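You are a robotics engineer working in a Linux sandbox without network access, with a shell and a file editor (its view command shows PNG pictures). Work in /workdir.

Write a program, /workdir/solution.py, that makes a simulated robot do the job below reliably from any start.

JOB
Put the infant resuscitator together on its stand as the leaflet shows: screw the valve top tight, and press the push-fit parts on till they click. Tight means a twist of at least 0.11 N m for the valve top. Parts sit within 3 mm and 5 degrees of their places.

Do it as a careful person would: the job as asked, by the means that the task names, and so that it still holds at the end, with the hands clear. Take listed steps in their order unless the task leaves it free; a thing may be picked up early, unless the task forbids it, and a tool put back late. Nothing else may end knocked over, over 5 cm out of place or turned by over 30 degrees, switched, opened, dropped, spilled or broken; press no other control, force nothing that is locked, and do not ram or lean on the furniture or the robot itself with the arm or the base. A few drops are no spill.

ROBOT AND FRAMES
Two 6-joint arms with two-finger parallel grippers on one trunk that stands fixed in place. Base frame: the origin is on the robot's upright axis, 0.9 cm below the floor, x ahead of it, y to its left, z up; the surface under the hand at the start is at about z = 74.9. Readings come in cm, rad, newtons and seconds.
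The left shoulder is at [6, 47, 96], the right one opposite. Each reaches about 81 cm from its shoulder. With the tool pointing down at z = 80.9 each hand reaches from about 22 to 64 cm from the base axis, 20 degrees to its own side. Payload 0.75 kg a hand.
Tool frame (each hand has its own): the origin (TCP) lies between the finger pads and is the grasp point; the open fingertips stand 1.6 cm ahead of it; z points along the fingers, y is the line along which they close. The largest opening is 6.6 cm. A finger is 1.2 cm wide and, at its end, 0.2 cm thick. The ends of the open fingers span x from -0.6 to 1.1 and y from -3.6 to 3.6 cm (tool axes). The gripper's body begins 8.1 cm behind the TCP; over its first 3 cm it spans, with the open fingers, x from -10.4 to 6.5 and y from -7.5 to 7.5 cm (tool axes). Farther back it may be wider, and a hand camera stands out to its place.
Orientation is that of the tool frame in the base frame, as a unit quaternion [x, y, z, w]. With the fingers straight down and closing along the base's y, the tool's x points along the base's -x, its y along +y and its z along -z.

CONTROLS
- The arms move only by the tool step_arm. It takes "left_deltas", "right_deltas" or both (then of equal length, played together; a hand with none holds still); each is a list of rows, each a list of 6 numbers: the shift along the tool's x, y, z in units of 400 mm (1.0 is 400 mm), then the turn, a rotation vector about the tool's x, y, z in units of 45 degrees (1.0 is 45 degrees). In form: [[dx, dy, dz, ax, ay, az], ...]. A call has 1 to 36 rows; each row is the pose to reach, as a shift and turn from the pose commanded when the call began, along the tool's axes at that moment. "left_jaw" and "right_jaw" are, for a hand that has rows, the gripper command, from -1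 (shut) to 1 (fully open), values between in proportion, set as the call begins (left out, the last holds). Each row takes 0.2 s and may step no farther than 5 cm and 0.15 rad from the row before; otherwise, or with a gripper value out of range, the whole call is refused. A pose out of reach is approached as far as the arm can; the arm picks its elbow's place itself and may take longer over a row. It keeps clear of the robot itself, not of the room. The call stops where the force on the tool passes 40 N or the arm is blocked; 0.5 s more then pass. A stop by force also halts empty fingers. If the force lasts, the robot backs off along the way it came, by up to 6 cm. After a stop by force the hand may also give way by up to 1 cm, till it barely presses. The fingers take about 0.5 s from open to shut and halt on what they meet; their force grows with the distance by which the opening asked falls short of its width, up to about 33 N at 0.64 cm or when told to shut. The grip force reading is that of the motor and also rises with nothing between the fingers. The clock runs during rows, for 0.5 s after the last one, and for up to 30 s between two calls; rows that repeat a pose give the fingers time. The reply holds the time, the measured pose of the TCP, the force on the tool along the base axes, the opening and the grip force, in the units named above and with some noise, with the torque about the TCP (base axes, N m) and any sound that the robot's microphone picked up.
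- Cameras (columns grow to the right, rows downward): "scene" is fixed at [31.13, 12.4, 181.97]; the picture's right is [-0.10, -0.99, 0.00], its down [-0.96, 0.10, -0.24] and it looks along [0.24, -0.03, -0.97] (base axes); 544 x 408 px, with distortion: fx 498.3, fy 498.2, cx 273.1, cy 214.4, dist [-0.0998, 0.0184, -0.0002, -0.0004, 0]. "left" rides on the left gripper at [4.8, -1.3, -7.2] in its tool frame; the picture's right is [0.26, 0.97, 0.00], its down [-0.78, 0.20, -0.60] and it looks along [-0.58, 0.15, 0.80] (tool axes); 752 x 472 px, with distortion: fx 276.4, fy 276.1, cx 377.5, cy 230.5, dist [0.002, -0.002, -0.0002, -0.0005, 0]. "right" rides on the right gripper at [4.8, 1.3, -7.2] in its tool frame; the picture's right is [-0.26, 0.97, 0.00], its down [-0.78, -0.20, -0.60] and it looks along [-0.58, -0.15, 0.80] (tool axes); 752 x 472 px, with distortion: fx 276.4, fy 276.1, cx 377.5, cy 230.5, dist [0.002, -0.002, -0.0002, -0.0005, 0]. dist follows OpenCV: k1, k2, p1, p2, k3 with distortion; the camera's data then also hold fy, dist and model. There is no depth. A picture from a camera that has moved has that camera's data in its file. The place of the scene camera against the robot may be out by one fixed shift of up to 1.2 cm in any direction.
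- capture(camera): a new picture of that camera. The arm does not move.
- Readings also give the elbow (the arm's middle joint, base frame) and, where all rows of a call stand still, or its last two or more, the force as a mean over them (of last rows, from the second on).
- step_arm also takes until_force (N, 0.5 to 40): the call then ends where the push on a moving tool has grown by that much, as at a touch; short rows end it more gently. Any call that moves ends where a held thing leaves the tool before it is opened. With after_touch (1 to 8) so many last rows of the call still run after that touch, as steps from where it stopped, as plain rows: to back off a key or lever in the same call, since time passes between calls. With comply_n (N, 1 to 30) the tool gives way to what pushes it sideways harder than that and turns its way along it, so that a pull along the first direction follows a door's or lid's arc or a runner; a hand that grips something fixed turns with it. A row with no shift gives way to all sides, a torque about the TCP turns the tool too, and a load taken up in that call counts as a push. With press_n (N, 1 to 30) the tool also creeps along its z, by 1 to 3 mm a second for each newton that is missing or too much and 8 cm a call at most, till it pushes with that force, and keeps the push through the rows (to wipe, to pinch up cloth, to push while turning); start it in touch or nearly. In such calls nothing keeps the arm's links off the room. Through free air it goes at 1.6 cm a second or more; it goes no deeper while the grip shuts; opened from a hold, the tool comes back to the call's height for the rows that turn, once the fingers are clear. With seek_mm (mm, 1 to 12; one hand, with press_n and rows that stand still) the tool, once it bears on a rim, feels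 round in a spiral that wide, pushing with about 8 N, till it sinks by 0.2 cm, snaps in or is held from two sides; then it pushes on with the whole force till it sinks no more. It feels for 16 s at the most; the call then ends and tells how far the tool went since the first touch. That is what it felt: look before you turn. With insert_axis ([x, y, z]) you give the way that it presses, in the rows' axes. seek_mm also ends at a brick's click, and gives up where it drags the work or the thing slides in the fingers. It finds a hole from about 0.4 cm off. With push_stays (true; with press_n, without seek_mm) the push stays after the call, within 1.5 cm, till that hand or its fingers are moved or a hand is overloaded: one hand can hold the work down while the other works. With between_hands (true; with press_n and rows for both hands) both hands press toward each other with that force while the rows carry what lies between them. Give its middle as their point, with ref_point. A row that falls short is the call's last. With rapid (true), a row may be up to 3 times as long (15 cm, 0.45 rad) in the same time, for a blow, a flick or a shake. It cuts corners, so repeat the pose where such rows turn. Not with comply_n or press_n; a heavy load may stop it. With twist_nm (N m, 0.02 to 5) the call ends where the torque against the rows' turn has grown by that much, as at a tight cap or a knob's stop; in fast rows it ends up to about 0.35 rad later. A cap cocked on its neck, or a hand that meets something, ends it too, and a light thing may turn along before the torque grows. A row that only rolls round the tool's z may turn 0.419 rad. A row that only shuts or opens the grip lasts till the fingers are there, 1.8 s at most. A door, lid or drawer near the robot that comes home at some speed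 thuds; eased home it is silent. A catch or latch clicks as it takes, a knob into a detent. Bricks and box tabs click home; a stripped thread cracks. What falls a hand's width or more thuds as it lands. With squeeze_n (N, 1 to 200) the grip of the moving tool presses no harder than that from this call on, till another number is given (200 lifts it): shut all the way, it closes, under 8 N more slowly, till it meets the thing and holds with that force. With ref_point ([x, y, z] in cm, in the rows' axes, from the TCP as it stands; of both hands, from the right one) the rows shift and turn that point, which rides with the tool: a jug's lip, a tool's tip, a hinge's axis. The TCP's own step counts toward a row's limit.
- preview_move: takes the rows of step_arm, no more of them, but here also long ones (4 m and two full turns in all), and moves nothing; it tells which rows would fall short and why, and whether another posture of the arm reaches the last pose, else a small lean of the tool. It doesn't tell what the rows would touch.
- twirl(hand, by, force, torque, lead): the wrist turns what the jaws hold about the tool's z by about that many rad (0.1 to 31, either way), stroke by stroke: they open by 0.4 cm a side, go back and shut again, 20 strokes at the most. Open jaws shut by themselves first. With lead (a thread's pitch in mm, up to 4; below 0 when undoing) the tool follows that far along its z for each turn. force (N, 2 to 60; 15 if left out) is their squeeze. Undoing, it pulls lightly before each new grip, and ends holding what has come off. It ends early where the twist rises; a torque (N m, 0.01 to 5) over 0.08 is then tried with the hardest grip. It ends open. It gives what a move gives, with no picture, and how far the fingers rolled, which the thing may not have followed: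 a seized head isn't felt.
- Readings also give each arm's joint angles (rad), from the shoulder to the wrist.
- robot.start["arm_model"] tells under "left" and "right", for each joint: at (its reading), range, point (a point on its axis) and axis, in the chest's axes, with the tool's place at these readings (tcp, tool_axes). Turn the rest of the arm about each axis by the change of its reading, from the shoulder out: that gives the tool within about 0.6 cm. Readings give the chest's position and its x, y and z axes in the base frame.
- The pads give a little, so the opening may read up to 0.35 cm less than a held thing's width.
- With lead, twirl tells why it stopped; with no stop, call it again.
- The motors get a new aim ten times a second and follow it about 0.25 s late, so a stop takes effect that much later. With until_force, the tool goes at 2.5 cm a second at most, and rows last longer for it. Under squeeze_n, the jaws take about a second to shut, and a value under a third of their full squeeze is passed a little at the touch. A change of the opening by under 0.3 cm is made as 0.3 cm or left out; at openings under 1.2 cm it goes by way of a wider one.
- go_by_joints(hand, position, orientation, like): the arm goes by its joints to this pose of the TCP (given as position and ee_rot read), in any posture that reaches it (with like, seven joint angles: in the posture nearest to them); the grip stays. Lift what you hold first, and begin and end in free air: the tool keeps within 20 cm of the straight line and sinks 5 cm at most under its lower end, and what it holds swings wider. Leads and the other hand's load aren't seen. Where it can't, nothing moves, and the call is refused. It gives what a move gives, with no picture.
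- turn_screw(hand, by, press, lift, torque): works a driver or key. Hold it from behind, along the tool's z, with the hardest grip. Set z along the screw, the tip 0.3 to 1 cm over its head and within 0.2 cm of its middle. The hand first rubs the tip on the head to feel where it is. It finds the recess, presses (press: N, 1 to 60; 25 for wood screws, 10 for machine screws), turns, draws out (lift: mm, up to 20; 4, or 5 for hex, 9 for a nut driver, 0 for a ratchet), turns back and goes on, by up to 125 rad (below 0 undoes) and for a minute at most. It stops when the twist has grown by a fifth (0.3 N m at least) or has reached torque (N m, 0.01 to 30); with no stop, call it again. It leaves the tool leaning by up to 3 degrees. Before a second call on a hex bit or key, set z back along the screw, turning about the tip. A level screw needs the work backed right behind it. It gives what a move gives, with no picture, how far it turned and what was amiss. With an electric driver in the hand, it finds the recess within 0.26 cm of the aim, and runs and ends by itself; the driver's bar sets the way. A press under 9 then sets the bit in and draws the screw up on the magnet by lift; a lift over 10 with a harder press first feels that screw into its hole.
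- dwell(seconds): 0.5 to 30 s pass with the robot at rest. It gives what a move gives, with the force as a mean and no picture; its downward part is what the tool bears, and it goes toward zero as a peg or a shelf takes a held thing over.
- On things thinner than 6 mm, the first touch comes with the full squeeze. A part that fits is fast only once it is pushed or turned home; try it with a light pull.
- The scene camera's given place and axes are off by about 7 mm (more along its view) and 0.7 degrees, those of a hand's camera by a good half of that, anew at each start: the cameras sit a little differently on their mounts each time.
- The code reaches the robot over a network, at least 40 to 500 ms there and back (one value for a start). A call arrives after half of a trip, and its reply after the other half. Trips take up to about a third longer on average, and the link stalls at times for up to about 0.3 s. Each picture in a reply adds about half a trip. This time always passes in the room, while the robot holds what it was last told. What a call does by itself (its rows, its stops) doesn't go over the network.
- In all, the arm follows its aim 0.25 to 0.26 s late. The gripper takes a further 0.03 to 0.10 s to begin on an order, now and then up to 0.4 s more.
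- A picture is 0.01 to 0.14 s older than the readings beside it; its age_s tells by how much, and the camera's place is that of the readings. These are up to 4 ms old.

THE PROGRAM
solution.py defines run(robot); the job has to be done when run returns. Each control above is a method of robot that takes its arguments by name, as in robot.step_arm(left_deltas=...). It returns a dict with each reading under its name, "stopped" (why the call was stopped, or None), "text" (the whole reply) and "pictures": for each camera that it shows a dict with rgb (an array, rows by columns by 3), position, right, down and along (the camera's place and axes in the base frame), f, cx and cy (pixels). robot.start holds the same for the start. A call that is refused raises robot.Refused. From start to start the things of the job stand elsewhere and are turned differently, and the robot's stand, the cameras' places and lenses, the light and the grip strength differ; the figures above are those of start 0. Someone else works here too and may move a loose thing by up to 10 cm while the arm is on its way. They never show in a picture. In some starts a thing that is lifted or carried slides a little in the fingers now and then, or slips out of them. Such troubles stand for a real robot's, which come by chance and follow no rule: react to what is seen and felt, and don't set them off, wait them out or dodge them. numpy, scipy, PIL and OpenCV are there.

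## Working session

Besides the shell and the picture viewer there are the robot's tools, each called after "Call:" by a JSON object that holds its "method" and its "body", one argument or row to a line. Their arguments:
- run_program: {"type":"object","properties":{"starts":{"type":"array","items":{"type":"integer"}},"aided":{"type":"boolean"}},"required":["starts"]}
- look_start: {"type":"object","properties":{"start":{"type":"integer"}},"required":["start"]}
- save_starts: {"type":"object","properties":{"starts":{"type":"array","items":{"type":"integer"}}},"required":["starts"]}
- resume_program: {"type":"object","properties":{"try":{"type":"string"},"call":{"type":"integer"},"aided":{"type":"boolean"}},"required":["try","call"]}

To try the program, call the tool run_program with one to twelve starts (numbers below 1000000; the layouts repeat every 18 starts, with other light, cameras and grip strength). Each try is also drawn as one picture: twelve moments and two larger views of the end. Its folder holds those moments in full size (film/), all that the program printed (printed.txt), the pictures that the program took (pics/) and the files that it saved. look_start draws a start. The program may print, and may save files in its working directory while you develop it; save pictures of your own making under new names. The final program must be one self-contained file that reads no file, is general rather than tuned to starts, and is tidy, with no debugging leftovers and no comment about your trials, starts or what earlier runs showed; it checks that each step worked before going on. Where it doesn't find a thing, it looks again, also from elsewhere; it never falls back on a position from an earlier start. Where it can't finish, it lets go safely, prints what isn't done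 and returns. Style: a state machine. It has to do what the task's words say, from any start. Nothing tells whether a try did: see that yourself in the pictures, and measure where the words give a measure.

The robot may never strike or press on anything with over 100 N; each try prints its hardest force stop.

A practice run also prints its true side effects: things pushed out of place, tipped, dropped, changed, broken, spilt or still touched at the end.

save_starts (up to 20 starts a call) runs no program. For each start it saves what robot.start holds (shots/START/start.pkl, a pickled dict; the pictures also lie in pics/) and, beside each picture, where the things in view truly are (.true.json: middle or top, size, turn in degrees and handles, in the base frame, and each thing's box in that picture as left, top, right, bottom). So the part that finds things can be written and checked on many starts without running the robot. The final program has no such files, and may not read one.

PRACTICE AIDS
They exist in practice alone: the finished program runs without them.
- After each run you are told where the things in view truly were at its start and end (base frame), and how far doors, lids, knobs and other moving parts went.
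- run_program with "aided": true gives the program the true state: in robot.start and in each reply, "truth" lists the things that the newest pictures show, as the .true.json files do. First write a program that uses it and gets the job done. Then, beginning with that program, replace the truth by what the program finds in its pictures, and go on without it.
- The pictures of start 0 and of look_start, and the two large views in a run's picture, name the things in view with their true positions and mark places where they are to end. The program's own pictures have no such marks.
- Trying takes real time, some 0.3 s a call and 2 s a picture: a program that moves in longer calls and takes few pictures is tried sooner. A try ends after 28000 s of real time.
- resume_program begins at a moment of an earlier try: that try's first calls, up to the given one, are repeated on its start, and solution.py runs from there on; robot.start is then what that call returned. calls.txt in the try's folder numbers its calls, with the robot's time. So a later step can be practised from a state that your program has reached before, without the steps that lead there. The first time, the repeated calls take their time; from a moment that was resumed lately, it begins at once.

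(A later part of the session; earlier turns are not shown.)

```bash
cd /workdir && cat src/a_geometry.py src/b_parts.py
```

```text
"""Puts the infant resuscitator together on its stand.

Lengths are in cm, angles in rad.  A pose is a 4 x 4 matrix; a small change of a pose is six numbers,
a shift and then a rotation vector.  The state machine is the class Job at the end of the file.
"""
import functools
import itertools
from dataclasses import dataclass

import cv2
import numpy as np
from scipy.spatial import ConvexHull, cKDTree
from scipy.spatial.transform import Rotation


# ---------------------------------------------------------------------------------------------
# Geometry
# ---------------------------------------------------------------------------------------------

X, Y, Z = 0, 1, 2
UP = np.array([0.0, 0.0, 1.0])
norm = np.linalg.norm


def unit(v):
    v = np.asarray(v, float)
    return v / np.maximum(norm(v, axis=-1, keepdims=True), 1e-12)


def shift(x=0.0, y=0.0, z=0.0):
    """Pure shifts; arrays give arrays of poses."""
    by = np.stack(np.broadcast_arrays(x, y, z), -1)
    pose = np.tile(np.eye(4), by.shape[:-1] + (1, 1))
    pose[..., :3, 3] = by
    return pose


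def spin(axis, angle):
    """Pure turns about one of the axes; an array gives an array of poses."""
    i, j = (axis + 1) % 3, (axis + 2) % 3
    pose = np.zeros(np.shape(angle) + (4, 4))
    pose[..., axis, axis] = pose[..., 3, 3] = 1
    pose[..., i, i] = pose[..., j, j] = np.cos(angle)
    pose[..., j, i] = np.sin(angle)
    pose[..., i, j] = -pose[..., j, i]
    return pose


def inv(pose):
    back = np.eye(4)
    back[:3, :3] = pose[:3, :3].T
    back[:3, 3] = -pose[:3, 3] @ pose[:3, :3]
    return back


def put(pose, points):
    """Points given in a pose's frame, in the frame that the pose is given in."""
    return np.asarray(points, float) @ pose[:3, :3].T + pose[:3, 3]


def change(six):
    pose = np.eye(4)
    pose[:3, :3] = cv2.Rodrigues(np.array(six[3:], float))[0]
    pose[:3, 3] = six[:3]
    return pose


def between(a, b):
    """The change, in a's axes, that leads from pose a to pose b."""
    step = inv(a) @ b
    return np.r_[step[:3, 3], Rotation.from_matrix(step[:3, :3]).as_rotvec()]


def adjoint(pose):
    """Carries a small change from a pose's frame into the frame that the pose is given in."""
    x, y, z = pose[:3, 3]
    out = np.zeros((6, 6))
    out[:3, :3] = out[3:, 3:] = pose[:3, :3]
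    out[:3, 3:] = np.array([[0, -z, y], [z, 0, -x], [-y, x, 0]]) @ pose[:3, :3]
    return out


def wrap(angle):
    return (angle + np.pi) % (2 * np.pi) - np.pi


def lean(pose):
    """The angle between a pose's z and the z of its frame."""
    return np.arccos(np.clip(pose[..., 2, 2], -1, 1))


def heading(pose):
    """How far a pose is turned about the z of its frame, going by its y."""
    return np.arctan2(-pose[..., 0, 1], pose[..., 1, 1])


def grid(*axes):
    """All combinations of the given values, as one flat array for each argument."""
    return [a.ravel() for a in np.meshgrid(*axes, indexing="ij")]


def strew(a, b, step, most=80):
    """Evenly spaced points on the line from a to b."""
    count = int(np.clip(round(norm(b - a) / step), 1, most))
    return a + np.outer((np.arange(count) + 0.5) / count, b - a)


class Lathe:
    """A solid of revolution; its profile (radius, height) runs counter-clockwise round the material."""

    def __init__(self, profile, place=np.eye(4)):
        self.a = np.array(profile, float)
        self.b = np.roll(self.a, -1, 0)
        self.normals = unit(self.b - self.a)[:, ::-1] * [1, -1]
        self.place, self.back = place, inv(place)
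        middle = (self.a[:, 1].min() + self.a[:, 1].max()) / 2
        self.centre, self.size = put(place, [0, 0, middle]), norm(self.a - [0, middle], axis=1).max()

    def edges(self, eye, step):
        """Points on the edges that face the eye, their directions, and which are on the silhouette."""
        x, y, height = put(self.back, eye)
        away, bearing = max(np.hypot(x, y), 1e-6), np.arctan2(y, x)
        found = []
        for a, b, before, after in zip(self.a, self.b, np.roll(self.normals, 1, 0), self.normals):
            r, z = a
            if r > 0:
                count = int(np.clip(2 * np.pi * r / step, 8, 120))
                t = bearing + (np.arange(count) + 0.5) * 2 * np.pi / count
                out = away * np.cos(t - bearing) - r
                first, second = (n[0] * out + n[1] * (height - z) > 0 for n in (before, after))
                rim = (first != second) & (before[0] * after[1] > before[1] * after[0])
                keep = rim | (first & second & (before @ after < 0.85))
                c, s = np.cos(t[keep]), np.sin(t[keep])
                found.append(np.stack([r * c, r * s, z + 0 * c, -s, c, 0 * c, rim[keep]], 1))
            if abs(after[0]) > 1e-3 and r + b[0] > 0 and norm(b - a) > step / 2:
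                grazing = (r - after[1] * (height - z) / after[0]) / away
                if abs(grazing) < 1:
                    line = strew(a, b, step)
                    for t in bearing + np.arccos(grazing) * np.array([1, -1]):
                        plane = np.array([[np.cos(t), np.sin(t), 0], [0, 0, 1]])
                        found.append(np.hstack([line @ plane, np.tile([*unit(b - a) @ plane, 1], (len(line), 1))]))
        found = np.vstack(found)
        return put(self.place, found[:, :3]), found[:, 3:6] @ self.place[:3, :3].T, found[:, 6] > 0

    def hides(self, points, eye):
        p = put(self.back, points)
        d = unit(put(self.back, eye) - p)
        dd, pd, pp = ((u[:, :2] * v[:, :2]).sum(1, keepdims=True) for u, v in ((d, d), (p, d), (p, p)))
        pz, dz = p[:, 2:], d[:, 2:]
        flat = np.abs(self.normals[:, 0]) < 1e-3
        with np.errstate(all="ignore"):
            a, b = self.a[flat], self.b[flat]
            t = (a[:, 1] - pz) / dz
            r = np.sqrt(dd * t * t + 2 * pd * t + pp)
            hit = ((t > 0.03) & ((r - a[:, 0]) * (r - b[:, 0]) < 0)).any(1)
            a, b = self.a[~flat], self.b[~flat]
            slope = (b[:, 0] - a[:, 0]) / (b[:, 1] - a[:, 1])
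            r0, r1 = a[:, 0] + slope * (pz - a[:, 1]), slope * dz
            qa, qb, qc = dd - r1 * r1, pd - r0 * r1, pp - r0 * r0
            root = np.sqrt(qb * qb - qa * qc)
            for t in ((root - qb) / qa, (-root - qb) / qa):
                z = pz + t * dz
                hit |= ((t > 0.03) & ((z - a[:, 1]) * (z - b[:, 1]) < 0)).any(1)
        return hit

    def skin(self, step):
        """Points all over the surface."""
        rings = []
        for r, z in np.vstack([self.a] + [strew(a, b, step) for a, b in zip(self.a, self.b)]):
            t = np.linspace(0, 2 * np.pi, int(2 * np.pi * r / step) + 1, endpoint=False)
            rings.append(np.stack([r * np.cos(t), r * np.sin(t), z + 0 * t], 1))
        return put(self.place, np.vstack(rings))


class Hull:
    """The convex solid round the given corners; it hides whatever comes within margin of it."""

    def __init__(self, corners, margin=0.0):
        self.corners = np.array(corners, float)
        hull = ConvexHull(self.corners)
        self.planes, self.faces, self.margin = hull.equations, hull.simplices, margin
        self.joins = [(i, j, *np.delete(hull.simplices[i], k))
                      for i, near in enumerate(hull.neighbors) for k, j in enumerate(near)
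                      if j > i and self.planes[i, :3] @ self.planes[j, :3] < 0.9999]
        self.centre = self.corners.mean(0)
        self.size = norm(self.corners - self.centre, axis=1).max() + margin

    def edges(self, eye, step):
        front = self.planes @ np.r_[eye, 1] > 0
        found = [np.zeros((0, 7))]
        for i, j, a, b in self.joins:
            if front[i] or front[j]:
                a, b = self.corners[a], self.corners[b]
                line = strew(a, b, step, 40)
                found.append(np.hstack([line, np.tile([*unit(b - a), front[i] != front[j]], (len(line), 1))]))
        found = np.vstack(found)
        return found[:, :3], found[:, 3:6], found[:, 6] > 0

    def hides(self, points, eye):
        rate = (eye - points) @ self.planes[:, :3].T
        t = (self.margin - points @ self.planes[:, :3].T - self.planes[:, 3]) / (rate + 1e-12)
        enters, leaves = np.where(rate < 0, t, 0).max(1).clip(0), np.where(rate > 0, t, 1).min(1).clip(None, 1)
        return (leaves - enters) * norm(eye - points, axis=1) > 0.03

    def skin(self, step):
        points = [self.corners]
        for a, b, c in self.corners[self.faces]:
            u, v = grid(*(np.linspace(0, 1, int(norm(end - a) / step) + 2) for end in (b, c)))
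            points.append((a + np.outer(u, b - a) + np.outer(v, c - a))[u + v < 1.001])
        return np.vstack(points)


def block(x, y, z, margin=0.0):
    return Hull(list(itertools.product(x, y, z)), margin)


def visible(points, eye, solids):
    """Which of the points the eye sees past the solids, all in one frame."""
    clear = np.ones(len(points), bool)
    rays = unit(points - eye)
    for solid in solids:
        offset = solid.centre - eye
        along = (rays @ offset).clip(0)
        near = clear & (offset @ offset - along ** 2 < solid.size ** 2)
        if near.any():
            clear[near] = ~solid.hides(points[near], eye)
    return clear


# ---------------------------------------------------------------------------------------------
# The things of the job
# ---------------------------------------------------------------------------------------------

LYING = spin(Y, np.pi / 2)


@dataclass(eq=False)
class Grip:
    """How a part is held: across its axis, at a height above its foot where it is so wide."""
    height: float
    width: float
    opening: float
    squeeze: float = 200.0
    bite: float = 0.0           # how far the fingertips reach past that place


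@dataclass(eq=False)
class Kind:
    """A thing's shape, upright with its foot at the origin, and for a part how it is mounted."""
    name: str
    solids: list
    on: "Kind" = None           # what it is mounted on
    seat: np.ndarray = None     # its pose on that
    entry: float = 0.0          # how far above the seat the two begin to overlap
    fit: str = ""               # "push", "lay" or "screw"
    grip: Grip = None

    def __post_init__(self):
        self.skin = np.vstack([solid.skin(np.clip(solid.size / 8, 0.4, 2.0)) for solid in self.solids])
        self.centre = self.solids[0].centre
        self.height = self.skin[:, 2].max()
        self.size = norm(self.skin - self.centre, axis=1).max()
        self.round = len(self.solids) == 1


STAND = Kind("stand", [
    Lathe([(1.47, 1.16), (1.97, 1.16), (1.97, 3.6), (1.47, 3.6)]),
    block((-7.2, 7.2), (-7.2, 7.2), (0, 1.16))],
    grip=Grip(2.3, 0.7, 2.6))
HOUSING = Kind("intake housing", [
    Lathe([(0, 0), (1.27, 0), (1.27, 2.32), (2.17, 2.32), (2.17, 3.47), (1.57, 3.47), (1.57, 4.41), (0.21, 4.41),
           (0.21, 5.95), (0, 5.95)])],
    STAND, shift(z=1.2), 2.4, "push", Grip(2.6, 4.4, 6.4))
DISC = Kind("intake disc", [
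    Lathe([(0.24, 0), (1.4, 0), (1.4, 0.16), (0.6, 0.16), (0.6, 1.15), (0.24, 1.15)])],
    HOUSING, shift(z=4.41), 1.55, "lay", Grip(0.4, 1.2, 3.6))
BAG = Kind("bag", [
    Lathe([(0, 5), (1.79, 5), (1.79, 0), (2.0, 0), (2.0, 1.39), (2.56, 2.3), (2.92, 3.3), (3.09, 4.4), (3.08, 8.1),
           (3.02, 9.2), (2.78, 10.2), (1.96, 11.34), (1.96, 11.72), (1.57, 11.72), (1.57, 12.82), (0, 12.82)])],
    HOUSING, shift(z=3.47), 2.5, "push", Grip(6.5, 6.2, 6.6, bite=1.0))
BODY = Kind("valve body", [
    Lathe([(0, 0), (2.0, 0), (2.0, 2.91), (1.76, 2.91), (1.76, 3.88), (1.53, 3.88), (1.53, 3.44), (0, 3.44)]),
    Lathe([(0, 1.51), (1.02, 1.51), (1.02, 2.6), (0.7, 2.6), (0.7, 3.41), (0, 3.41)], shift(x=5.13)),
    block((1.8, 5.13), (-0.55, 0.55), (1.44, 2.34))],
    BAG, shift(z=11.72), 1.2, "push", Grip(1.6, 4.0, 6.2))
LIP = Kind("lip valve", [
    Lathe([(0, 0), (1.4, 0), (1.4, 0.19), (0.75, 0.19), (0.75, 1.61), (0.2, 2.45), (0, 2.45)])],
    BODY, shift(z=3.44), 0.5, "lay", Grip(0.75, 1.5, 3.8))
TOP = Kind("valve top", [
    Lathe([(0.78, 0), (2.22, 0), (2.22, 1.31), (1.04, 1.31), (1.04, 4.94), (0.78, 4.94)])],
    BODY, shift(z=2.95), 3.0, "screw", Grip(0.35, 4.45, 6.4))
RING = Kind("membrane ring", [
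    Lathe([(1.17, 0), (1.9, 0), (1.9, 0.1), (1.43, 0.1), (1.43, 1.06), (1.17, 1.06)])],
    TOP, shift(z=1.31), 3.6, "lay", Grip(0.35, 2.86, 5.0, squeeze=6.0))
DIVERTER = Kind("exhaust diverter", [
    Lathe([(1.12, 1.4), (2.0, 1.4), (2.0, 0), (2.25, 0), (2.25, 1.6), (1.12, 1.6)]),
    Lathe([(0, 2.1), (0.69, 2.1), (0.69, 3.39), (0, 3.39)], shift(z=0.71) @ LYING)],
    TOP, shift(z=1.31), 3.6, "push", Grip(0.4, 4.5, 6.4))
MASK = Kind("face mask", [
    Lathe([(1.24, 0), (1.51, 0), (1.51, 1.48), (2.43, 2.5), (2.8, 3.23), (2.8, 3.68), (2.55, 4), (2.08, 4),
           (1.77, 3.68), (1.77, 3.2), (1.24, 1.9)])],
    TOP, shift(z=3.4), 1.6, "push", Grip(2.9, 5.6, 6.6))
LIMITER = Kind("pressure limiter", [
    Lathe([(0, 1.2), (0.78, 1.2), (0.78, 0), (1.02, 0), (1.03, 2.34), (0.37, 2.34), (0.37, 2.8), (0, 2.8)])],
    BODY, shift(5.13, 0, 2.6), 0.85, "push", Grip(1.3, 2.05, 4.4, bite=0.4))
LEAFLET_ORDER = [HOUSING, DISC, BAG, BODY, LIP, TOP, RING, DIVERTER, MASK, LIMITER]

MAT = 0.8                       # the height of a tray's floor
TRAY = Kind("tray", [block((-11.6, 11.6), (-10.6, 10.6), (0, MAT))]
            + [block((11.6 * s, 12 * s), (-10.3, 10.3), (0, 1.4)) for s in (-1, 1)]
            + [block((-11.3, 11.3), (10.6 * s, 11 * s), (0, 1.4)) for s in (-1, 1)])
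LEAFLET = Kind("leaflet", [Hull([(x, y, z) for x, z in ((-9.65, 0), (0, 26.5), (9.65, 0)) for y in (-21, 21)])])
```

```bash
cd /workdir && cat src/c_arm.py src/d_estimate.py
```

```text
# ---------------------------------------------------------------------------------------------
# The arms
# ---------------------------------------------------------------------------------------------

OPEN = 6.6
TIP = np.array([0.26, 0.0, 1.6])                # midway between the fingertips, in the tool frame
DOWN = spin(Y, np.pi)                           # the tool pointing down, closing along y
STIFFNESS = np.array([80, 280, 250, 90, 140, 12]) * 100.0        # of the joints, N cm a rad
FRICTION = np.array([2, 12.5, 7, 4.5, 3, 1.5]) / 1000           # by how much a moving joint trails its aim
LEVERS = np.array([55, 50, 35, 15, 22, 8])                       # about how far each joint swings the gripper, cm a rad
# Cuts through a finger: z, least x, most x, inner y, outer y at the least x and at the most x.
FINGER = [(1.6, -0.224, 0.746, 0.0, 0.165, 0.165), (-2.5, -1.683, 1.562, 0.398, 1.6, 1.979),
          (-3.6, -2.1, 2.0, 0.5, 2.0, 2.9), (-4.8, -2.5, 2.2, 0.6, 2.4, 3.1), (-6.5, -2.6, 2.0, 0.8, 2.6, 2.6),
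          (-9.0, -2.6, 2.2, 0.8, 3.0, 3.0)]


def finger_piece(cuts, gap, side, margin=0.0):
    corners = [(x, side * (y + gap / 2), z) for z, x0, x1, inner, outer0, outer1 in cuts
               for x, y in ((x0, inner), (x1, inner), (x0, outer0), (x1, outer1))]
    return Hull(corners, margin)


def pointing(yaw, tilt):
    """The tool pointing down, then swung forward by tilt toward the bearing yaw."""
    return spin(Z, yaw) @ spin(Y, -np.asarray(tilt)) @ DOWN


class Trouble(Exception):
    """A step did not work."""


class Arm:
    """One arm: its geometry, its last readings and its motion.

    Joint angles are those of the right arm; the left one's are mirrored to match.  The motors are
    aimed past the wanted angles by the lag that friction and weight were last seen to cause.
    """

    def __init__(self, link, side):
        self.link, self.side = link, side
        self.mirror = np.array([-1, 1, 1, -1, 1, -1]) if side == "left" else np.ones(6)
        model = link.reply["arm_model"][side]
        shoulder, elbow, wrist = np.array(model["point"])[[1, 3, 5]]
        self.shoulder = shoulder + link.reply["chest position"]
        self.upper, self.fore, self.hand = norm(elbow - shoulder), norm(wrist - elbow), norm(model["tcp"] - wrist)
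        self.q = self.canonical(model["at"])
        self.crook = wrap(np.arctan2((elbow - shoulder) @ spin(Z, self.q[0])[:3, 0], (elbow - shoulder)[2]) - self.q[1])
        self.low, self.high = np.delete(model["range"], 2, 0).T + [[0.15], [-0.15]]
        self.low[2] = self.crook + 0.22
        self.aim, self.way = self.q.copy(), np.zeros(6)
        self.trim, self.urge = np.zeros(6), np.zeros(6)
        self.gap, self.grip_force = link.reply[side + "_finger_gap"], 0.0

    def canonical(self, angles):
        return np.delete(angles, 2) * self.mirror

    def read(self, reply):
        """Takes in a reply; the position is given more finely than the angles and refines them."""
        q = self.canonical(reply[self.side + "_joint angles"])
        rates = self.rates(q)[:3]
        miss = reply[self.side + "_position"] - self.fk(q)[:3, 3]
        q += (rates.T @ np.linalg.solve(rates @ rates.T + 400 * np.eye(3), miss)).clip(-6e-4, 6e-4)
        self.q, self.way = q, (self.way + (q - self.q) / 0.002).clip(-1, 1)
        self.gap, self.grip_force = reply[self.side + "_finger_gap"], reply[self.side + "_grasp_force"]

    def links(self, q):
        """The frame after each joint, and the tool's."""
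        q = np.moveaxis(q, -1, 0)
        return list(itertools.accumulate([
            shift(*self.shoulder) @ spin(Z, q[0]),
            spin(Y, q[1] + self.crook),
            shift(z=self.upper) @ spin(Y, q[2] - self.crook - np.pi / 2),
            shift(x=self.fore) @ spin(X, q[3]),
            spin(Y, q[4]),
            spin(X, q[5]),
            shift(x=self.hand) @ LYING], np.matmul))

    def fk(self, q):
        return self.links(q)[-1]

    def rates(self, q, point=None):
        """How each joint shifts a point that rides with the tool (else the TCP), and turns the tool."""
        links = np.array(self.links(q))
        axes = links[np.arange(6), :3, [Z, Y, Y, X, Y, X]]
        point = links[-1, :3, 3] if point is None else point
        return np.hstack([np.cross(axes, point - links[:6, :3, 3]), axes]).T

    def ik(self, pose, like):
        """Joint angles for tool poses, with the wrist flipped the way that is nearer to like."""
        x, y, z = np.moveaxis(pose[..., :3, 3] - self.hand * pose[..., :3, 2] - self.shoulder, -1, 0)
        span = x * x + y * y + z * z
        bend = np.arccos(((span - self.upper ** 2 - self.fore ** 2) / (2 * self.upper * self.fore)).clip(-1, 1))
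        rise = np.arctan2(self.fore * np.sin(bend), self.upper + self.fore * np.cos(bend))
        waist, upper = np.arctan2(y, x), np.arctan2(np.hypot(x, y), z) - rise
        w = spin(Y, np.pi / 2 - upper - bend) @ spin(Z, -waist) @ pose @ LYING.T
        q = np.stack([waist, upper - self.crook, bend + self.crook, np.arctan2(w[..., 1, 0], -w[..., 2, 0]),
                      np.arccos(w[..., 0, 0].clip(-1, 1)), np.arctan2(w[..., 0, 1], w[..., 0, 2])], -1)
        flipped = wrap(q * [1, 1, 1, 1, -1, 1] + np.pi * np.array([0, 0, 0, 1, 0, 1]))
        return np.where(norm(flipped - like, axis=-1, keepdims=True) < norm(q - like, axis=-1, keepdims=True),
                        flipped, q)

    def anchor(self):
        """Makes the pose that rows count from a known one, by going to where the tool is."""
        pose = self.fk(self.q)
        aim = self.q.copy()
        self.link.call("go_by_joints", hand=self.side, position=pose[:3, 3].tolist(),
                       orientation=Rotation.from_matrix(pose[:3, :3]).as_quat().tolist(),
                       like=np.insert(aim * self.mirror, 2, 0).tolist())
        self.aim = aim

    def drive(self, aims, jaw=None, **options):
        """Aims the motors at each of these joint angles in turn; returns why it was stopped, if it was."""
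        if jaw is not None:
            options[self.side + "_jaw"] = float(np.clip(2 * jaw / OPEN - 1, -1, 1))
        steps = []
        for a, b in zip([self.aim, *aims], aims):
            step = between(self.fk(a), self.fk(b))
            steps += list(np.linspace(a, b, int(max(norm(step[:3]) / 4.8, norm(step[3:]) / 0.144)) + 2)[1:])
        for part in np.array_split(np.array(steps), (len(steps) + 35) // 36):
            start = self.fk(self.aim)
            rows = [(between(start, pose) / np.repeat([40, np.pi / 4], 3)).tolist() for pose in self.fk(part)]
            reply = self.link.call("step_arm", **{self.side + "_deltas": rows}, **options)
            stopped = reply["stopped"] or ("out of reach" if "out of reach" in reply["text"] else None)
            if stopped:
                self.aim = self.q.copy()
                return stopped
            self.aim = part[-1].copy()
        return None

    def sag(self, q):
        """By how much the motors must be aimed off to stand at q, friction aside."""
        forearm = np.sin(q[1] + q[2])
        return self.trim - np.array([0, 0.0115 * np.sin(q[1] + self.crook) + 0.011 * forearm, 0.011 * forearm, 0, 0.001, 0])

    def follow(self, path, pace=1.0, free=True, **options):
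        """Moves along a path of joint angles, easing in and out; in free air the miss trims the aim."""
        path = np.vstack([self.q, path])
        steps = np.abs(np.diff(path, axis=0))
        rows = np.maximum(steps @ LEVERS / 4.2, steps.sum(1) / 0.135) / pace
        count = int(1.25 * rows.sum()) + 2
        speed = np.minimum(np.minimum(np.arange(count) + 1, count - np.arange(count)), max(0.2 * count, 1))
        along = np.cumsum(speed) / speed.sum() * rows.sum()
        aims, last = [], self.q
        for q in np.stack([np.interp(along, np.r_[0, rows.cumsum()], joint) for joint in path.T], 1):
            moving = np.abs(q - last) > 0.25 * FRICTION
            self.urge = np.where(moving, np.sign(q - last), self.urge)
            last = np.where(moving, q, last)
            aims.append(q + self.sag(q) + self.urge * FRICTION)
        stopped = self.drive(aims + aims[-1:], **options)
        if stopped:
            raise Trouble(f"the {self.side} arm was stopped: {stopped}")
        if free:
            self.trim = (self.trim + 0.5 * (path[-1] - self.q)).clip(-0.025, 0.025)

    def set_jaw(self, opening, squeeze=200.0):
        stopped = self.drive([self.aim] * (5 if squeeze >= 30 else 12), jaw=opening, squeeze_n=squeeze)
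        if stopped:
            self.drive([self.aim] * 8, jaw=opening, squeeze_n=squeeze)


class Link:
    """The calls to the robot; keeps both arms' readings up to date and notes what is heard."""

    def __init__(self, robot):
        self.robot, self.reply, self.heard = robot, robot.start, ""
        self.arms = [Arm(self, "left"), Arm(self, "right")]

    def call(self, name, **arguments):
        try:
            self.reply = getattr(self.robot, name)(**arguments)
        except self.robot.Refused as refusal:
            raise Trouble(f"{name} was refused: {refusal}") from refusal
        self.heard += " ".join(str(value) for key, value in self.reply.items() if "sound" in key)
        for arm in self.arms:
            arm.read(self.reply)
        return self.reply

    def picture(self, camera):
        return self.robot.capture(camera=camera)["pictures"][camera]


# ---------------------------------------------------------------------------------------------
# Where things truly are: one least-squares estimate over the arms' errors and the things' poses
# ---------------------------------------------------------------------------------------------

PLAY = np.array([1.2, 1.5, 1.5, 2.0, 2.0, 3.0]) / 1000         # what is left unexplained of a joint's angle


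class Unknown:
    """Six numbers that are being estimated."""

    def __init__(self):
        self.value = np.zeros(6)


def locate(chain):
    """The pose at the end of a chain of links, and how each unknown on the way moves it."""
    pose, effects = np.eye(4), []
    for link in chain:
        pose = link.carry(pose, effects)
    return pose, effects


@dataclass
class Offset:
    """A link that is known but for a small change between its two halves."""
    before: np.ndarray
    unknown: Unknown
    after: np.ndarray

    def carry(self, pose, effects):
        pose = pose @ self.before
        moved = pose @ change(self.unknown.value)
        pose[:3, 3] = moved[:3, 3]
        effects.append((self.unknown, adjoint(pose)))
        return moved @ self.after


@dataclass
class Posture:
    """The link from the base to a tool: the angles read, plus unknown errors, each times a factor."""
    arm: Arm
    q: np.ndarray
    errors: list

    def error(self):
        return sum(unknown.value * factor for unknown, factor in self.errors)

    def carry(self, pose, effects):
        q = self.q + self.error()
        rates = self.arm.rates(q, np.zeros(3))
        effects += [(unknown, rates * factor) for unknown, factor in self.errors]
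        return pose @ self.arm.fk(q)


@dataclass
class Sighting:
    """A thing seen from a camera: root @ (change from pose) should equal target."""
    camera: tuple
    thing: tuple
    pose: np.ndarray
    root: np.ndarray
    target: np.ndarray


class Estimate:
    """Solves for all unknowns from the latest sightings; older ones are folded into a Gaussian prior."""
    KEPT = 24

    def __init__(self):
        self.slots, self.current, self.sightings = {}, {}, []
        self.info, self.pull, self.covariance = np.zeros((0, 0)), np.zeros(0), np.zeros((0, 0))

    def new(self, owner, spread, carry_over=0.0):
        """A fresh unknown, which takes the place of the owner's last one and may take after it."""
        unknown, size = Unknown(), len(self.pull)
        self.slots[unknown] = slice(size, size + 6)
        self.info, self.pull = np.pad(self.info, (0, 6)), np.pad(self.pull, (0, 6))
        follows = np.zeros((6, size))
        if carry_over:
            follows[:, self.slots[self.current[owner]]] = carry_over * np.eye(6)
            unknown.value = carry_over * self.current[owner].value
        variance = np.square(spread) * (1 - carry_over ** 2)
        rows = np.hstack([-follows, np.eye(6)])
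        self.info += rows.T / variance @ rows
        shared = follows @ self.covariance
        self.covariance = np.block([[self.covariance, shared.T], [shared, shared @ follows.T + np.diag(variance)]])
        self.current[owner] = unknown
        return unknown

    def relative(self, camera, thing):
        """A thing's pose in a camera's frame, and how all unknowns change it, in the thing's axes."""
        (eye, moves_eye), (pose, moves_thing) = locate(camera), locate(thing)
        rates = np.zeros((6, len(self.pull)))
        for sign, effects in ((-1, moves_eye), (1, moves_thing)):
            for unknown, effect in effects:
                rates[:, self.slots[unknown]] += sign * effect
        return inv(eye) @ pose, adjoint(inv(pose)) @ rates

    def equations(self, sightings):
        values = np.concatenate([unknown.value for unknown in self.slots])
        rows, right = [], []
        for sighting in sightings:
            pose, rates = self.relative(sighting.camera, sighting.thing)
            miss = sighting.target - sighting.root @ between(sighting.pose, pose)
            trust = 1.0 if sighting is self.fresh else (1 + miss @ miss / 16) ** -0.5
            rows.append(trust * sighting.root @ rates)
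            right.append(trust * miss + rows[-1] @ values)
        rows = np.vstack(rows)
        return self.info + rows.T @ rows, self.pull + rows.T @ np.concatenate(right)

    def add(self, sighting):
        self.sightings.append(sighting)
        for self.fresh in (sighting, None):
            info, pull = self.equations(self.sightings)
            values = np.linalg.solve(info, pull)
            for unknown, slot in self.slots.items():
                unknown.value = values[slot]
        self.covariance = np.linalg.inv(info)

    def tidy(self):
        """Folds old sightings into the prior and drops the unknowns that nothing refers to any more."""
        if len(self.sightings) <= self.KEPT:
            return
        self.info, self.pull = self.equations(self.sightings[:-self.KEPT])
        self.sightings = self.sightings[-self.KEPT:]
        used = set(self.current.values())
        for sighting in self.sightings:
            used.update(unknown for unknown, _ in locate(sighting.camera)[1] + locate(sighting.thing)[1])
        keep = np.repeat([unknown in used for unknown in self.slots], 6)
        passed_on = np.linalg.solve(self.info[~keep][:, ~keep], self.info[~keep][:, keep]).T
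        self.pull = self.pull[keep] - passed_on @ self.pull[~keep]
        self.info = self.info[keep][:, keep] - passed_on @ self.info[~keep][:, keep]
        self.covariance = self.covariance[keep][:, keep]
        alive = [unknown for unknown in self.slots if unknown in used]
        self.slots = {unknown: slice(6 * i, 6 * i + 6) for i, unknown in enumerate(alive)}


class Thing:
    """Something with an estimated pose on a parent: the table, a tool or another thing."""

    def __init__(self, estimate, kind, parent, pose, spread):
        self.estimate, self.kind = estimate, kind
        self.settle(parent, pose, spread)

    def settle(self, parent, pose, spread):
        """Takes it to be at this pose on the parent, give or take the spread along the parent's axes."""
        pivot = shift(*put(pose, self.kind.centre if self.kind else np.zeros(3)))
        self.parent, self.link = parent, Offset(pivot, self.estimate.new(self, spread), inv(pivot) @ pose)

    def loosen(self, spread, parent=None):
        """It may have moved by about so much, and may now ride on something else."""
        parent = parent or self.parent
        self.settle(parent, self.pose_on(parent), spread)

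    def chain(self):
        return (self.parent.chain() if self.parent else ()) + (self.link,)

    @property
    def pose(self):
        return locate(self.chain())[0]

    @property
    def centre(self):
        return put(self.pose, self.kind.centre)

    def pose_on(self, other):
        return inv(other.pose) @ self.pose


class Tool:
    """An arm's true tool frame: the joints have fixed offsets, flex under weight, backlash and play."""

    def __init__(self, estimate, arm):
        self.estimate, self.arm = estimate, arm
        self.offsets = estimate.new((arm.side, "offsets"), [0.015, 0.015, 0.015, 0.035, 0.035, 0.035])
        self.flex = estimate.new((arm.side, "flex"), np.full(6, 0.005))
        self.backlash = estimate.new((arm.side, "backlash"), np.full(6, 0.0015))
        self.play, self.play_at = estimate.new(self, PLAY), arm.q

    def posture(self, q):
        weight = -self.arm.rates(q, put(self.arm.fk(q), [-2, 0, -11]))[2] / [1, 40, 30, 9, 9, 2]
        return Posture(self.arm, q, [(self.offsets, 1), (self.flex, weight), (self.backlash, self.arm.way),
                                     (self.play, self.likeness(q))])

    def likeness(self, q):
        return np.exp(-np.abs(q - self.play_at).max() / 0.3)

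    def renew_play(self):
        if np.abs(self.arm.q - self.play_at).max() > 0.0015:
            self.play = self.estimate.new(self, PLAY, 0.93 * self.likeness(self.arm.q))
            self.play_at = self.arm.q

    def chain(self):
        return (self.posture(self.arm.q),)

    @property
    def pose(self):
        return locate(self.chain())[0]

    @property
    def q(self):
        return self.arm.q + self.posture(self.arm.q).error()

    def as_read(self, q):
        """What the joints will read when they truly stand at q."""
        return q - self.posture(q - self.offsets.value).error()
```

```bash
cd /workdir && cat src/e_vision.py src/f_world.py
```

```text
# ---------------------------------------------------------------------------------------------
# Fitting a known shape to the edges in a picture
# ---------------------------------------------------------------------------------------------

DIRECTIONS = 12


def camera_pose(data):
    pose = shift(*data["position"])
    pose[:3, :3] = Rotation.from_matrix(np.array([data["right"], data["down"], data["along"]]).T).as_matrix()
    return pose


class Picture:
    """One picture, with its lens and the chain of links that led to its camera."""

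    def __init__(self, data, camera):
        self.data, self.camera, self.chain = data, camera, camera.chain()
        self.rgb = np.asarray(data["rgb"], np.float32)
        self.f = data["f"]
        self.size = np.array(self.rgb.shape[1::-1])
        self.edge_maps = None

    @property
    def pose(self):
        return locate(self.chain)[0]

    def pixels(self, points):
        """Where points, given in the camera's frame, show."""
        k1, k2, p1, p2, _ = self.data["dist"]
        depth = np.maximum(points[..., 2], 0.01)
        x, y = points[..., 0] / depth, points[..., 1] / depth
        rr = np.minimum(x * x + y * y, 3.0)
        gain = 1 + k1 * rr + k2 * rr * rr + 2 * np.clip(p1 * y + p2 * x, -0.01, 0.01)
        return np.stack([self.f * (x * gain + p2 * rr) + self.data["cx"],
                         self.data["fy"] * (y * gain + p1 * rr) + self.data["cy"]], -1)

    def inside(self, pixels):
        return ((pixels > 4) & (pixels < self.size - 5)).all(-1)

    def colours(self, pixels):
        return cv2.remap(self.rgb, pixels.astype(np.float32), None, cv2.INTER_CUBIC, borderMode=cv2.BORDER_REPLICATE)

    def edges_across(self, pixels, normals, reach):
        """Along each pixel's normal: the offsets of the edges there, and how much each is to be believed."""
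        offsets = np.arange(-reach - 1, reach + 1.01, 0.5)
        spots = pixels[:, None] + offsets[:, None] * normals[:, None]
        sideways = normals[:, None, ::-1] * [-1.2, 1.2]
        line = sum(self.colours(spots + k * sideways) for k in (-1, 0, 1)) / 3
        slope = 12 * norm(line[:, 2:] - line[:, :-2], axis=2) / np.sqrt(line[:, 1:-1].mean(2).clip(0) + 30)
        left, middle, right = slope[:, :-2], slope[:, 1:-1], slope[:, 2:]
        peak = (middle > left) & (middle >= right)
        strength = middle * peak
        belief = strength ** 2 / (strength ** 2 + 100) * (0.4 + 0.6 * strength / (strength.max(1)[:, None] + 1e-6))
        return offsets[2:-2] + 0.25 * peak * (right - left) / np.maximum(2 * middle - left - right, 1e-6), belief

    def edges_by_direction(self):
        """For each of a few directions, how much of an edge each pixel has across it."""
        if self.edge_maps is None:
            smooth = cv2.GaussianBlur(self.rgb, (0, 0), 0.8)
            gain = 1.5 / np.sqrt(smooth.mean(2, keepdims=True) + 30)
            gx, gy = cv2.Sobel(smooth, -1, 1, 0) * gain, cv2.Sobel(smooth, -1, 0, 1) * gain
            xx, xy, yy = (gx * gx).sum(2), (gx * gy).sum(2), (gy * gy).sum(2)
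            total = xx + yy + 1e-6
            strength = np.sqrt(total) / (np.sqrt(total) + 6)
            t = (2 * np.pi * np.arange(DIRECTIONS) / DIRECTIONS).astype(np.float32)[:, None, None]
            share = 0.5 + np.cos(t) * ((xx - yy) / 2 / total) + np.sin(t) * (xy / total)
            self.edge_maps = np.square(np.square(share)) * share * strength
        return self.edge_maps


class Outline:
    """The edges of a shape as a picture should show them, if the shape has this pose in the camera's frame.

    Screens are whatever else may hide it: pairs of solids and their pose in the camera's frame.
    """

    def __init__(self, picture, kind, pose, screens=(), spacing=2.0):
        self.picture, self.pose = picture, pose
        eye = inv(pose)[:3, 3]
        step = spacing * norm(eye - kind.centre) / picture.f
        points, ways, rim = (np.concatenate(a) for a in zip(*(solid.edges(eye, step) for solid in kind.solids)))
        keep = visible(points, eye, kind.solids)
        whole = keep.sum()
        keep &= picture.inside(picture.pixels(put(pose, points)))
        for solids, place in screens:
            keep[keep] = visible(put(inv(place) @ pose, points[keep]), inv(place)[:3, 3], solids)
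        self.share = keep.sum() / max(whole, 1)
        self.points, rim = points[keep], rim[keep]
        self.pixels = picture.pixels(put(pose, self.points))
        self.normals = unit(picture.pixels(put(pose, self.points + 0.01 * ways[keep])) - self.pixels)[:, ::-1] * [1, -1]
        i, j = cKDTree(self.pixels).query_pairs(2.6, output_type="ndarray").T
        beside = np.abs(((self.pixels[i] - self.pixels[j]) * self.normals[i]).sum(1)) > 0.45
        beside &= np.abs((self.normals[i] * self.normals[j]).sum(1)) > 0.9
        crowded = np.isin(np.arange(len(rim)), np.r_[i[beside], j[beside]])
        self.weights = np.where(crowded, np.where(rim, 0.4, 0.025), np.where(rim, 1.0, 0.5))
        self.enough = self.weights.sum() > 6

    def rates(self):
        """How far each point moves across its edge, in pixels, as the pose changes."""
        moved = [self.picture.pixels(put(self.pose @ change(1e-4 * six), self.points)) for six in np.eye(6)]
        return ((np.array(moved) - self.pixels) * self.normals).sum(2).T * 1e4

    def slide(self, reach):
        """How well the outline lies on edges for each shift in the picture of up to reach pixels."""
        maps = self.picture.edges_by_direction()
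        pixels = np.rint(self.pixels).astype(int)
        low, high = pixels.min(0) - reach, pixels.max(0) + reach + 1
        first, last = low.clip(0), np.minimum(high, self.picture.size)
        maps = np.pad(maps[:, first[1]:last[1], first[0]:last[0]],
                      [(0, 0)] + [(first[k] - low[k], high[k] - last[k]) for k in (1, 0)])
        ways = np.rint(np.arctan2(self.normals[:, 1], self.normals[:, 0]) / np.pi * DIRECTIONS).astype(int)
        side = 2 * reach + 1
        score = np.zeros((side, side), np.float32)
        for (x, y), way, weight in zip(pixels - low - reach, ways % DIRECTIONS, self.weights.astype(np.float32)):
            score += weight * maps[way, y:y + side, x:x + side]
        return score / self.weights.sum()


@dataclass
class Fit:
    """A pose in the camera's frame, the share of its edges that were found, and the equations they give."""
    pose: np.ndarray
    quality: float = 0.0
    share: float = 0.0
    info: np.ndarray = None
    pull: np.ndarray = None


def swung(picture, kind, pose, pixels):
    """The pose, swung round the camera so that the thing shows so many pixels farther on."""
    centre = put(pose, kind.centre)
    moved = centre + np.r_[pixels, 0] * centre[2] / picture.f
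    return change(np.r_[0, 0, 0, np.cross(unit(centre), unit(moved))]) @ pose


def snap(picture, kind, pose, expected, doubt, screens, widths=(2.5, 1.5, 1.0, 0.7)):
    """Draws a pose onto the nearest edges, in ever narrower bands; doubt is the covariance of the expected pose."""
    prior = np.linalg.inv(doubt)
    for width in widths:
        outline = Outline(picture, kind, pose, screens)
        if not outline.enough:
            return Fit(pose, share=outline.share)
        offsets, belief = picture.edges_across(outline.pixels, outline.normals, np.ceil(2 * width + 1))
        rates, step, rows = outline.rates(), np.zeros(6), np.arange(len(offsets))
        weights = outline.weights / outline.weights.sum()
        worth = min(outline.weights.sum() / 3, 24) / (0.5 * width) ** 2
        astray = between(expected, pose)
        for _ in range(5):
            misses = offsets - (rates @ step)[:, None]
            likely = belief * np.exp(-0.5 * (misses / width) ** 2)
            best = likely.argmax(1)
            found = weights * likely[rows, best]
            info, pull = worth * (rates.T * found) @ rates, worth * (rates.T * found) @ misses[rows, best]
            more = np.linalg.solve(info + prior / width ** 2, pull - prior / width ** 2 @ (astray + step))
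            step += more
        pose = pose @ change(step)
    return Fit(pose, found.sum(), outline.share, info, pull - info @ more)


def track(picture, kind, expected, doubt, screens):
    """The best fit near an expected pose, searching as widely as the doubt about it asks for."""
    outline = Outline(picture, kind, expected, screens, 3.0)
    if not outline.enough:
        return Fit(expected, share=outline.share)
    rates = outline.rates()
    blur = np.sqrt(((rates @ doubt) * rates).sum(1).max())
    fits = [snap(picture, kind, expected, expected, doubt, screens, (2.5, 1.5, 1.0, 0.7) if blur > 1.2 else (1.2, 0.7))]
    if blur > 1.5:
        reach = int(min(3 * blur + 1, 70))
        y, x = np.mgrid[-reach:reach + 1, -reach:reach + 1]
        score = cv2.GaussianBlur(outline.slide(reach), (0, 0), 0.8) * (1 - 0.15 * (x * x + y * y) / reach ** 2)
        for _ in range(3):
            best = np.unravel_index(score.argmax(), score.shape)
            start = swung(picture, kind, expected, [x[best], y[best]])
            fits.append(snap(picture, kind, start, expected, doubt, screens, (4.0, 2.5, 1.5, 1.0, 0.7)))
            score[np.hypot(x - x[best], y - y[best]) < 5] = 0
            if max(fit.quality for fit in fits) > 0.6:
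                break
    return max(fits, key=lambda fit: fit.quality)


def as_sighting(fit, picture, kind, chain):
    """A fit's equations, weakened by what soft edges and small faults of the shape leave in doubt."""
    radius = kind.solids[0].size
    sight = kind.centre - inv(fit.pose)[:3, 3]
    depth = sight * np.hypot(0.25 * norm(sight) / picture.f, 0.015) / radius
    floor = np.diag([0.015 ** 2] * 3 + [(0.015 / kind.size) ** 2] * 3)
    floor[:3, :3] += np.outer(depth, depth)
    about = adjoint(shift(*kind.centre))
    weaken = np.linalg.inv(np.eye(6) + fit.info @ about @ floor @ about.T)
    root = np.linalg.cholesky(weaken @ fit.info + 1e-4 * np.eye(6))
    return Sighting(picture.chain, chain, fit.pose, root.T, np.linalg.solve(root, weaken @ fit.pull))


# ---------------------------------------------------------------------------------------------
# The robot's picture of its surroundings
# ---------------------------------------------------------------------------------------------

SEEN = 0.45                     # the least quality of a fit that counts as the thing being there
FIXED = 1e-3
GRIPPER_BODY = [block((-2.7, 2.7), (-7.5, 7.5), (-12.5, -8.5), 0.2), block((-12, -3), (-2.6, 2.6), (-15, -10), 0.2),
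                block((-3, 3), (-3.5, 3.5), (-22, -12.5), 0.2)]
UPPER_ARM, FOREARM = [block((-8, 3), (-4, 4), (0, 33))], [block((-3, 32), (-4, 4), (-3.5, 3.5))]
AROUND = unit([v for v in itertools.product((-1, 0, 1), repeat=3) if any(v)])


@functools.lru_cache(64)
def fingers(gap, margin):
    return [finger_piece(FINGER[a:b], gap, side, margin) for side in (-1, 1) for a, b in ((0, 2), (1, 5), (4, 6))]


class Fingertip(Hull):
    """The end of a finger; only its silhouette short of the cut is a true edge."""

    def edges(self, eye, step):
        points, ways, rim = super().edges(eye, step)
        keep = rim & (points[:, 2] > FINGER[1][0] + 0.1)
        return points[keep], ways[keep], rim[keep]


class World:
    """The table, the things on it and the hands, as far as the pictures have shown them."""

    def __init__(self, link):
        self.link, self.estimate = link, Estimate()
        self.hands = [Hand(self, arm) for arm in link.arms]
        pictures = link.reply["pictures"]
        self.cameras = {"scene": Thing(self.estimate, None, None, camera_pose(pictures["scene"]), [1.0] * 3 + [0.01] * 3)}
        for hand in self.hands:
            mount = inv(hand.arm.fk(hand.arm.q)) @ camera_pose(pictures[hand.side])
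            self.cameras[hand.side] = Thing(self.estimate, None, hand, mount, [0.35, 0.3, 0.45] + [0.004] * 3)
        self.table = Thing(self.estimate, None, None, shift(z=74.0), [FIXED, FIXED, 1.2, 5e-4, 5e-4, 1e-4])
        self.things, self.furniture = {}, []

    def look(self, camera):
        self.estimate.tidy()
        for hand in self.hands:
            hand.renew_play()
        return Picture(self.link.picture(camera), self.cameras[camera])

    def screens(self, picture, but=None):
        """All that may hide a thing in this picture."""
        back, found = inv(picture.pose), []
        for hand in self.hands:
            links = hand.arm.links(hand.q)
            if picture.camera.parent is hand:
                found.append((fingers(hand.arm.gap, 0.09), back @ links[6]))
            else:
                found += [(fingers(hand.arm.gap, 0.2) + GRIPPER_BODY, back @ links[6]),
                          (UPPER_ARM, back @ links[1]), (FOREARM, back @ links[2])]
        return found + [(thing.kind.solids, back @ thing.pose) for thing in self.things.values() if thing is not but]

    def expect(self, picture, thing):
        """A thing's pose in a picture's camera frame, and the covariance of that."""
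        pose, rates = self.estimate.relative(picture.chain, thing.chain())
        return pose, rates @ self.estimate.covariance @ rates.T + np.diag([0.03 ** 2] * 3 + [0.002 ** 2] * 3)

    def measure(self, picture, thing):
        """Fits a thing to a picture; if it is there, the estimate takes that in."""
        fit = track(picture, thing.kind, *self.expect(picture, thing), self.screens(picture, thing))
        if fit.quality > SEEN:
            self.estimate.add(as_sighting(fit, picture, thing.kind, thing.chain()))
        return fit

    def measure_fingers(self, picture, hand):
        """Finds how a hand's camera sits, from the open fingers in its picture."""
        tips = Kind("fingers", [Fingertip(finger_piece(FINGER[:2], hand.arm.gap, side).corners) for side in (-1, 1)])
        expected, doubt = self.expect(picture, hand)
        outline = Outline(picture, tips, expected, spacing=6.0)
        shifts = np.stack(grid(*[np.arange(-1.3, 1.31, 0.1)] * 3), 1)
        pixels = picture.pixels(put(expected, outline.points + shifts[:, None]))
        light, dark = (np.log(picture.colours(pixels + k * outline.normals).mean(2).clip(0) + 20) for k in (3, -3))
        start = expected @ shift(*shifts[np.sqrt(np.abs(light - dark)).mean(1).argmax()])
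        fit = snap(picture, tips, start, expected, doubt, (), (4.0, 2.5, 1.5, 1.0, 0.7))
        if fit.quality > 0.7:
            self.estimate.add(as_sighting(fit, picture, tips, hand.chain()))
        return fit.quality > 0.7

    def lay_on_table(self, kind, pose, spread):
        """Notes a thing that rests on the table or in a tray, near this pose in the base frame."""
        turn = FIXED if kind.round and abs(pose[2, 2]) > 0.99 else 0.15
        return Thing(self.estimate, kind, self.table, inv(self.table.pose) @ pose, [*spread, 0.002, 0.002, turn])


class Space:
    """What one hand has to keep clear of at this moment."""

    def __init__(self, hand, ignore=(), also=()):
        world = hand.world
        self.hand, self.floor = hand, world.table.pose[2, 3]
        things = [thing for thing in [*world.things.values(), *world.furniture] if thing not in ignore]
        self.load = [put(thing.pose_on(hand), thing.kind.skin[::9]) for thing in things if thing.parent is hand]
        cloud = [put(thing.pose, thing.kind.skin) for thing in things if thing.parent is not hand]
        for q, gap in [(hand.other.q, hand.other.arm.gap), *also]:
            centres, radii = hand.other.balls(q, gap)
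            cloud.append((centres[:, None] + radii[:, None, None] * AROUND).reshape(-1, 3))
        self.cloud = cKDTree(np.vstack(cloud))

    def clearance(self, q, gap):
        centres, radii = self.hand.balls(q, gap, self.load)
        from_things = self.cloud.query(centres, distance_upper_bound=8)[0]
        from_trunk = np.maximum(centres[..., 0] - 17, centres[..., 2] - 88)
        return (np.minimum(np.minimum(from_things, from_trunk), centres[..., 2] - self.floor) - radii).min(-1)

    def cost(self, q, gap):
        """How awkward postures are; infinite for those out of reach or in collision."""
        arm = self.hand.arm
        room = np.minimum(q - arm.low, arm.high - q)
        able = room.min(-1) > 0
        clear = np.full(able.shape, -1.0)
        clear[able] = self.clearance(q[able], gap)
        cost = (np.exp(-room.clip(0) / 0.25).sum(-1) + np.exp(-np.abs(q[..., 4]) / 0.25) + np.exp(-clear.clip(0) / 0.5)
                + 0.15 * np.abs(np.sin(q[..., 3])) + 0.03 * np.abs(q[..., 5]) + 0.05 * np.abs(q[..., 3]))
        return np.where(clear > 0, cost, np.inf)

    def postures(self, poses, gap, rises=(0,)):
        """For each tool pose the better posture and its cost, the worst over going straight up by the rises."""
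        best, least = 0.0, np.full(len(poses), np.inf)
        for wrist in ([0, 0, 0, 0, 9, 0], [0, 0, 0, 0, -9, 0]):
            q = self.hand.arm.ik(poses, 100 * np.array(wrist))
            cost = np.where(np.abs(q[:, 3]) < 2.0, 0.0, np.inf)
            for rise in rises:
                left = np.isfinite(cost)
                raised = self.hand.arm.ik(shift(z=rise) @ poses[left], q[left])
                swing = np.abs(raised - q[left]).max(1)
                cost[left] = np.maximum(cost[left], self.cost(raised, gap) + swing ** 2)
            best, least = np.where((cost < least)[:, None], q, best), np.minimum(cost, least)
        return best, least


class Hand(Tool):
    """Moves a tool to true poses, clear of what is known to be around."""

    def __init__(self, world, arm):
        super().__init__(world.estimate, arm)
        self.world, self.side = world, arm.side
        self.outward = 1 if arm.side == "left" else -1
        self.rest = np.array([0.0, -0.35, 1.95, 0.0, 1.3, 0.0])

    @property
    def other(self):
        return next(hand for hand in self.world.hands if hand is not self)

    def look(self):
        return self.world.look(self.side)

    def balls(self, q, gap, load=()):
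        """Centres and radii of balls that cover the forearm, the gripper and its load, with a margin."""
        cuts = np.array(FINGER)[::-1]
        balls = [(x, y, -10.4, 3.0) for x in (-1, 1) for y in (-6, -3, 0, 3, 6)]
        balls += [(-5, 0, -12.5, 3.5), (-8.5, 0, -12.3, 4.6), (5.3, -1.4 * self.outward, -7.8, 2.2)]
        balls += [(0, 0, z, 4.8) for z in (-14, -17, -20)]
        for z in (1.35, 0.7, -0.2, -1.3, -2.7, -4.6, -6.8):
            x0, x1, inner, _, outer = (np.interp(z, cuts[:, 0], column) for column in cuts.T[1:])
            r = max((outer - inner) / 2, 0.22)
            balls += [(x, side * (gap + inner + outer) / 2, z, r + 0.08 * (1.6 - z))
                      for x in np.linspace(x0 + r, x1 - r, 3) for side in (-1, 1)]
        balls = np.array(balls + [(*point, 0.4) for points in load for point in points])
        links = self.arm.links(q)
        forearm = np.outer(np.linspace(0, 25, 6), [1, 0, 0])
        centres = [points @ np.swapaxes(link[..., :3, :3], -1, -2) + link[..., None, :3, 3]
                   for points, link in ((balls[:, :3], links[6]), (forearm, links[2]))]
        return np.concatenate(centres, -2), np.r_[balls[:, 3], np.full(len(forearm), 5.5)]

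    def travel(self, goal, pace=1.0, jaw=None):
        """Goes to a posture by the shortest of a few ways that is clear."""
        space, start = Space(self), self.q
        ups = []
        for q in (start, goal):
            inward = -spin(Z, q[0])[:3, 0]
            raised = [self.arm.ik(shift(*up * UP + back * inward) @ self.arm.fk(q), q)
                      for up, back in ((5, 2), (12, 6), (3, 12), (22, 14))]
            ups.append([[]] + [[via] for via in raised if ((via > self.arm.low) & (via < self.arm.high)).all()])
        folded = [np.r_[q[0], self.rest[1:]] for q in (start, goal)]
        ways = [np.array([start, *a, *middle, *b, goal]) for a in ups[0] for b in ups[1] for middle in ([], folded)]
        ways.sort(key=lambda way: (np.abs(np.diff(way, axis=0)) @ LEVERS).sum())
        gaps = {self.arm.gap, self.arm.gap if jaw is None else jaw}
        for wanted in (1.5, 0.3):
            for way in ways:
                along = np.r_[0, (np.abs(np.diff(way, axis=0)) @ LEVERS).cumsum()]
                at = np.linspace(0, along[-1], int(along[-1] / 2) + 2)
                path = np.stack([np.interp(at, along, joint) for joint in way.T], 1)
                clear = np.min([space.clearance(path, gap) for gap in gaps], 0)
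                needed = np.minimum(np.minimum(clear[0] + 0.03 * at, clear[-1] + 0.03 * at[::-1]) - 0.15, wanted)
                if (clear >= needed).all():
                    return self.arm.follow([self.as_read(q) for q in way[1:]], pace, jaw=jaw)
        raise Trouble(f"no clear way for the {self.side} arm")

    def park(self):
        if np.abs(self.q - self.rest).max() > 0.1:
            self.travel(self.rest)

    def line(self, pose, pace=0.3, **options):
        """Goes straight to a pose."""
        q, start = self.q, self.pose
        step = between(start, pose)
        path = []
        for share in np.linspace(0, 1, int(norm(step * np.repeat([0.7, 10], 3))) + 2)[1:]:
            q = self.arm.ik(start @ change(share * step), q)
            if (q < self.arm.low - 0.12).any() or (q > self.arm.high + 0.07).any():
                raise Trouble(f"out of the {self.side} arm's reach")
            path.append(self.as_read(q))
        self.arm.follow(path, pace, **options)

    def correct(self, pose, point=TIP, tolerance=0.08, tries=3):
        """Brings a point of the tool right above or below its place in a pose, mostly by the wrist."""
        for _ in range(tries):
            at = put(self.pose, point)
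            miss = (put(pose, point) - at)[:2]
            if norm(miss) < tolerance:
                break
            ease = np.array([0.7, 0.3, 0.6, 4.0, 4.0, 0.0])
            rates = self.arm.rates(self.q, at)[:2] * ease
            self.arm.follow([self.arm.q + ease * (rates.T @ np.linalg.solve(rates @ rates.T + 50 * np.eye(2), miss))], 0.15)

    def bearing(self, pose, force, point=TIP):
        """Where to aim the motors so that the tool stands at a pose and pushes with a force at a point of it."""
        q = self.as_read(self.arm.ik(pose, self.q))
        load = force @ self.arm.rates(q, put(self.arm.fk(q), point))[:3]
        return q + self.arm.sag(q) + self.arm.urge * FRICTION + load / STIFFNESS

    def relax(self):
        """Stops pushing, without moving."""
        self.arm.drive(np.linspace(self.arm.aim, self.arm.q + self.arm.sag(self.arm.q), 4)[1:])
        self.arm.urge = np.zeros(6)

    def view(self, point, distance=18.0, elevation=0.9, bearing=0.0, also=()):
        """Points the camera at a place: from about that far and high, and that much round from the arm's line."""
        camera = self.world.cameras[self.side].pose_on(self)[:3, 3]
        far, high, round_by, ahead = grid([0, 3, 6, 10, 16, 24], [-0.45, -0.3, -0.15, 0, 0.15, 0.3],
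                                          [-0.6, -0.3, 0, 0.3, 0.6], [0.25, 0.6, 0.85])
        ray = unit(np.stack([-np.sin(ahead), np.full(len(far), 0.15 * self.outward), np.cos(ahead)], 1))
        x, y, _ = point - self.arm.shoulder
        poses = (shift(*point) @ pointing(np.arctan2(y, x) + bearing + round_by, np.pi / 2 - elevation - high - ahead)
                 @ shift(*-(camera + ray * (distance + far)[:, None]).T))
        q, cost = Space(self, also=also).postures(poses, OPEN, (0, -1.5))
        cost += 0.07 * far + 4 * high ** 2 + 0.8 * round_by ** 2
        if np.isinf(cost.min()):
            raise Trouble(f"the {self.side} camera cannot be brought to see {np.round(point)}")
        self.travel(q[cost.argmin()], jaw=OPEN)
```

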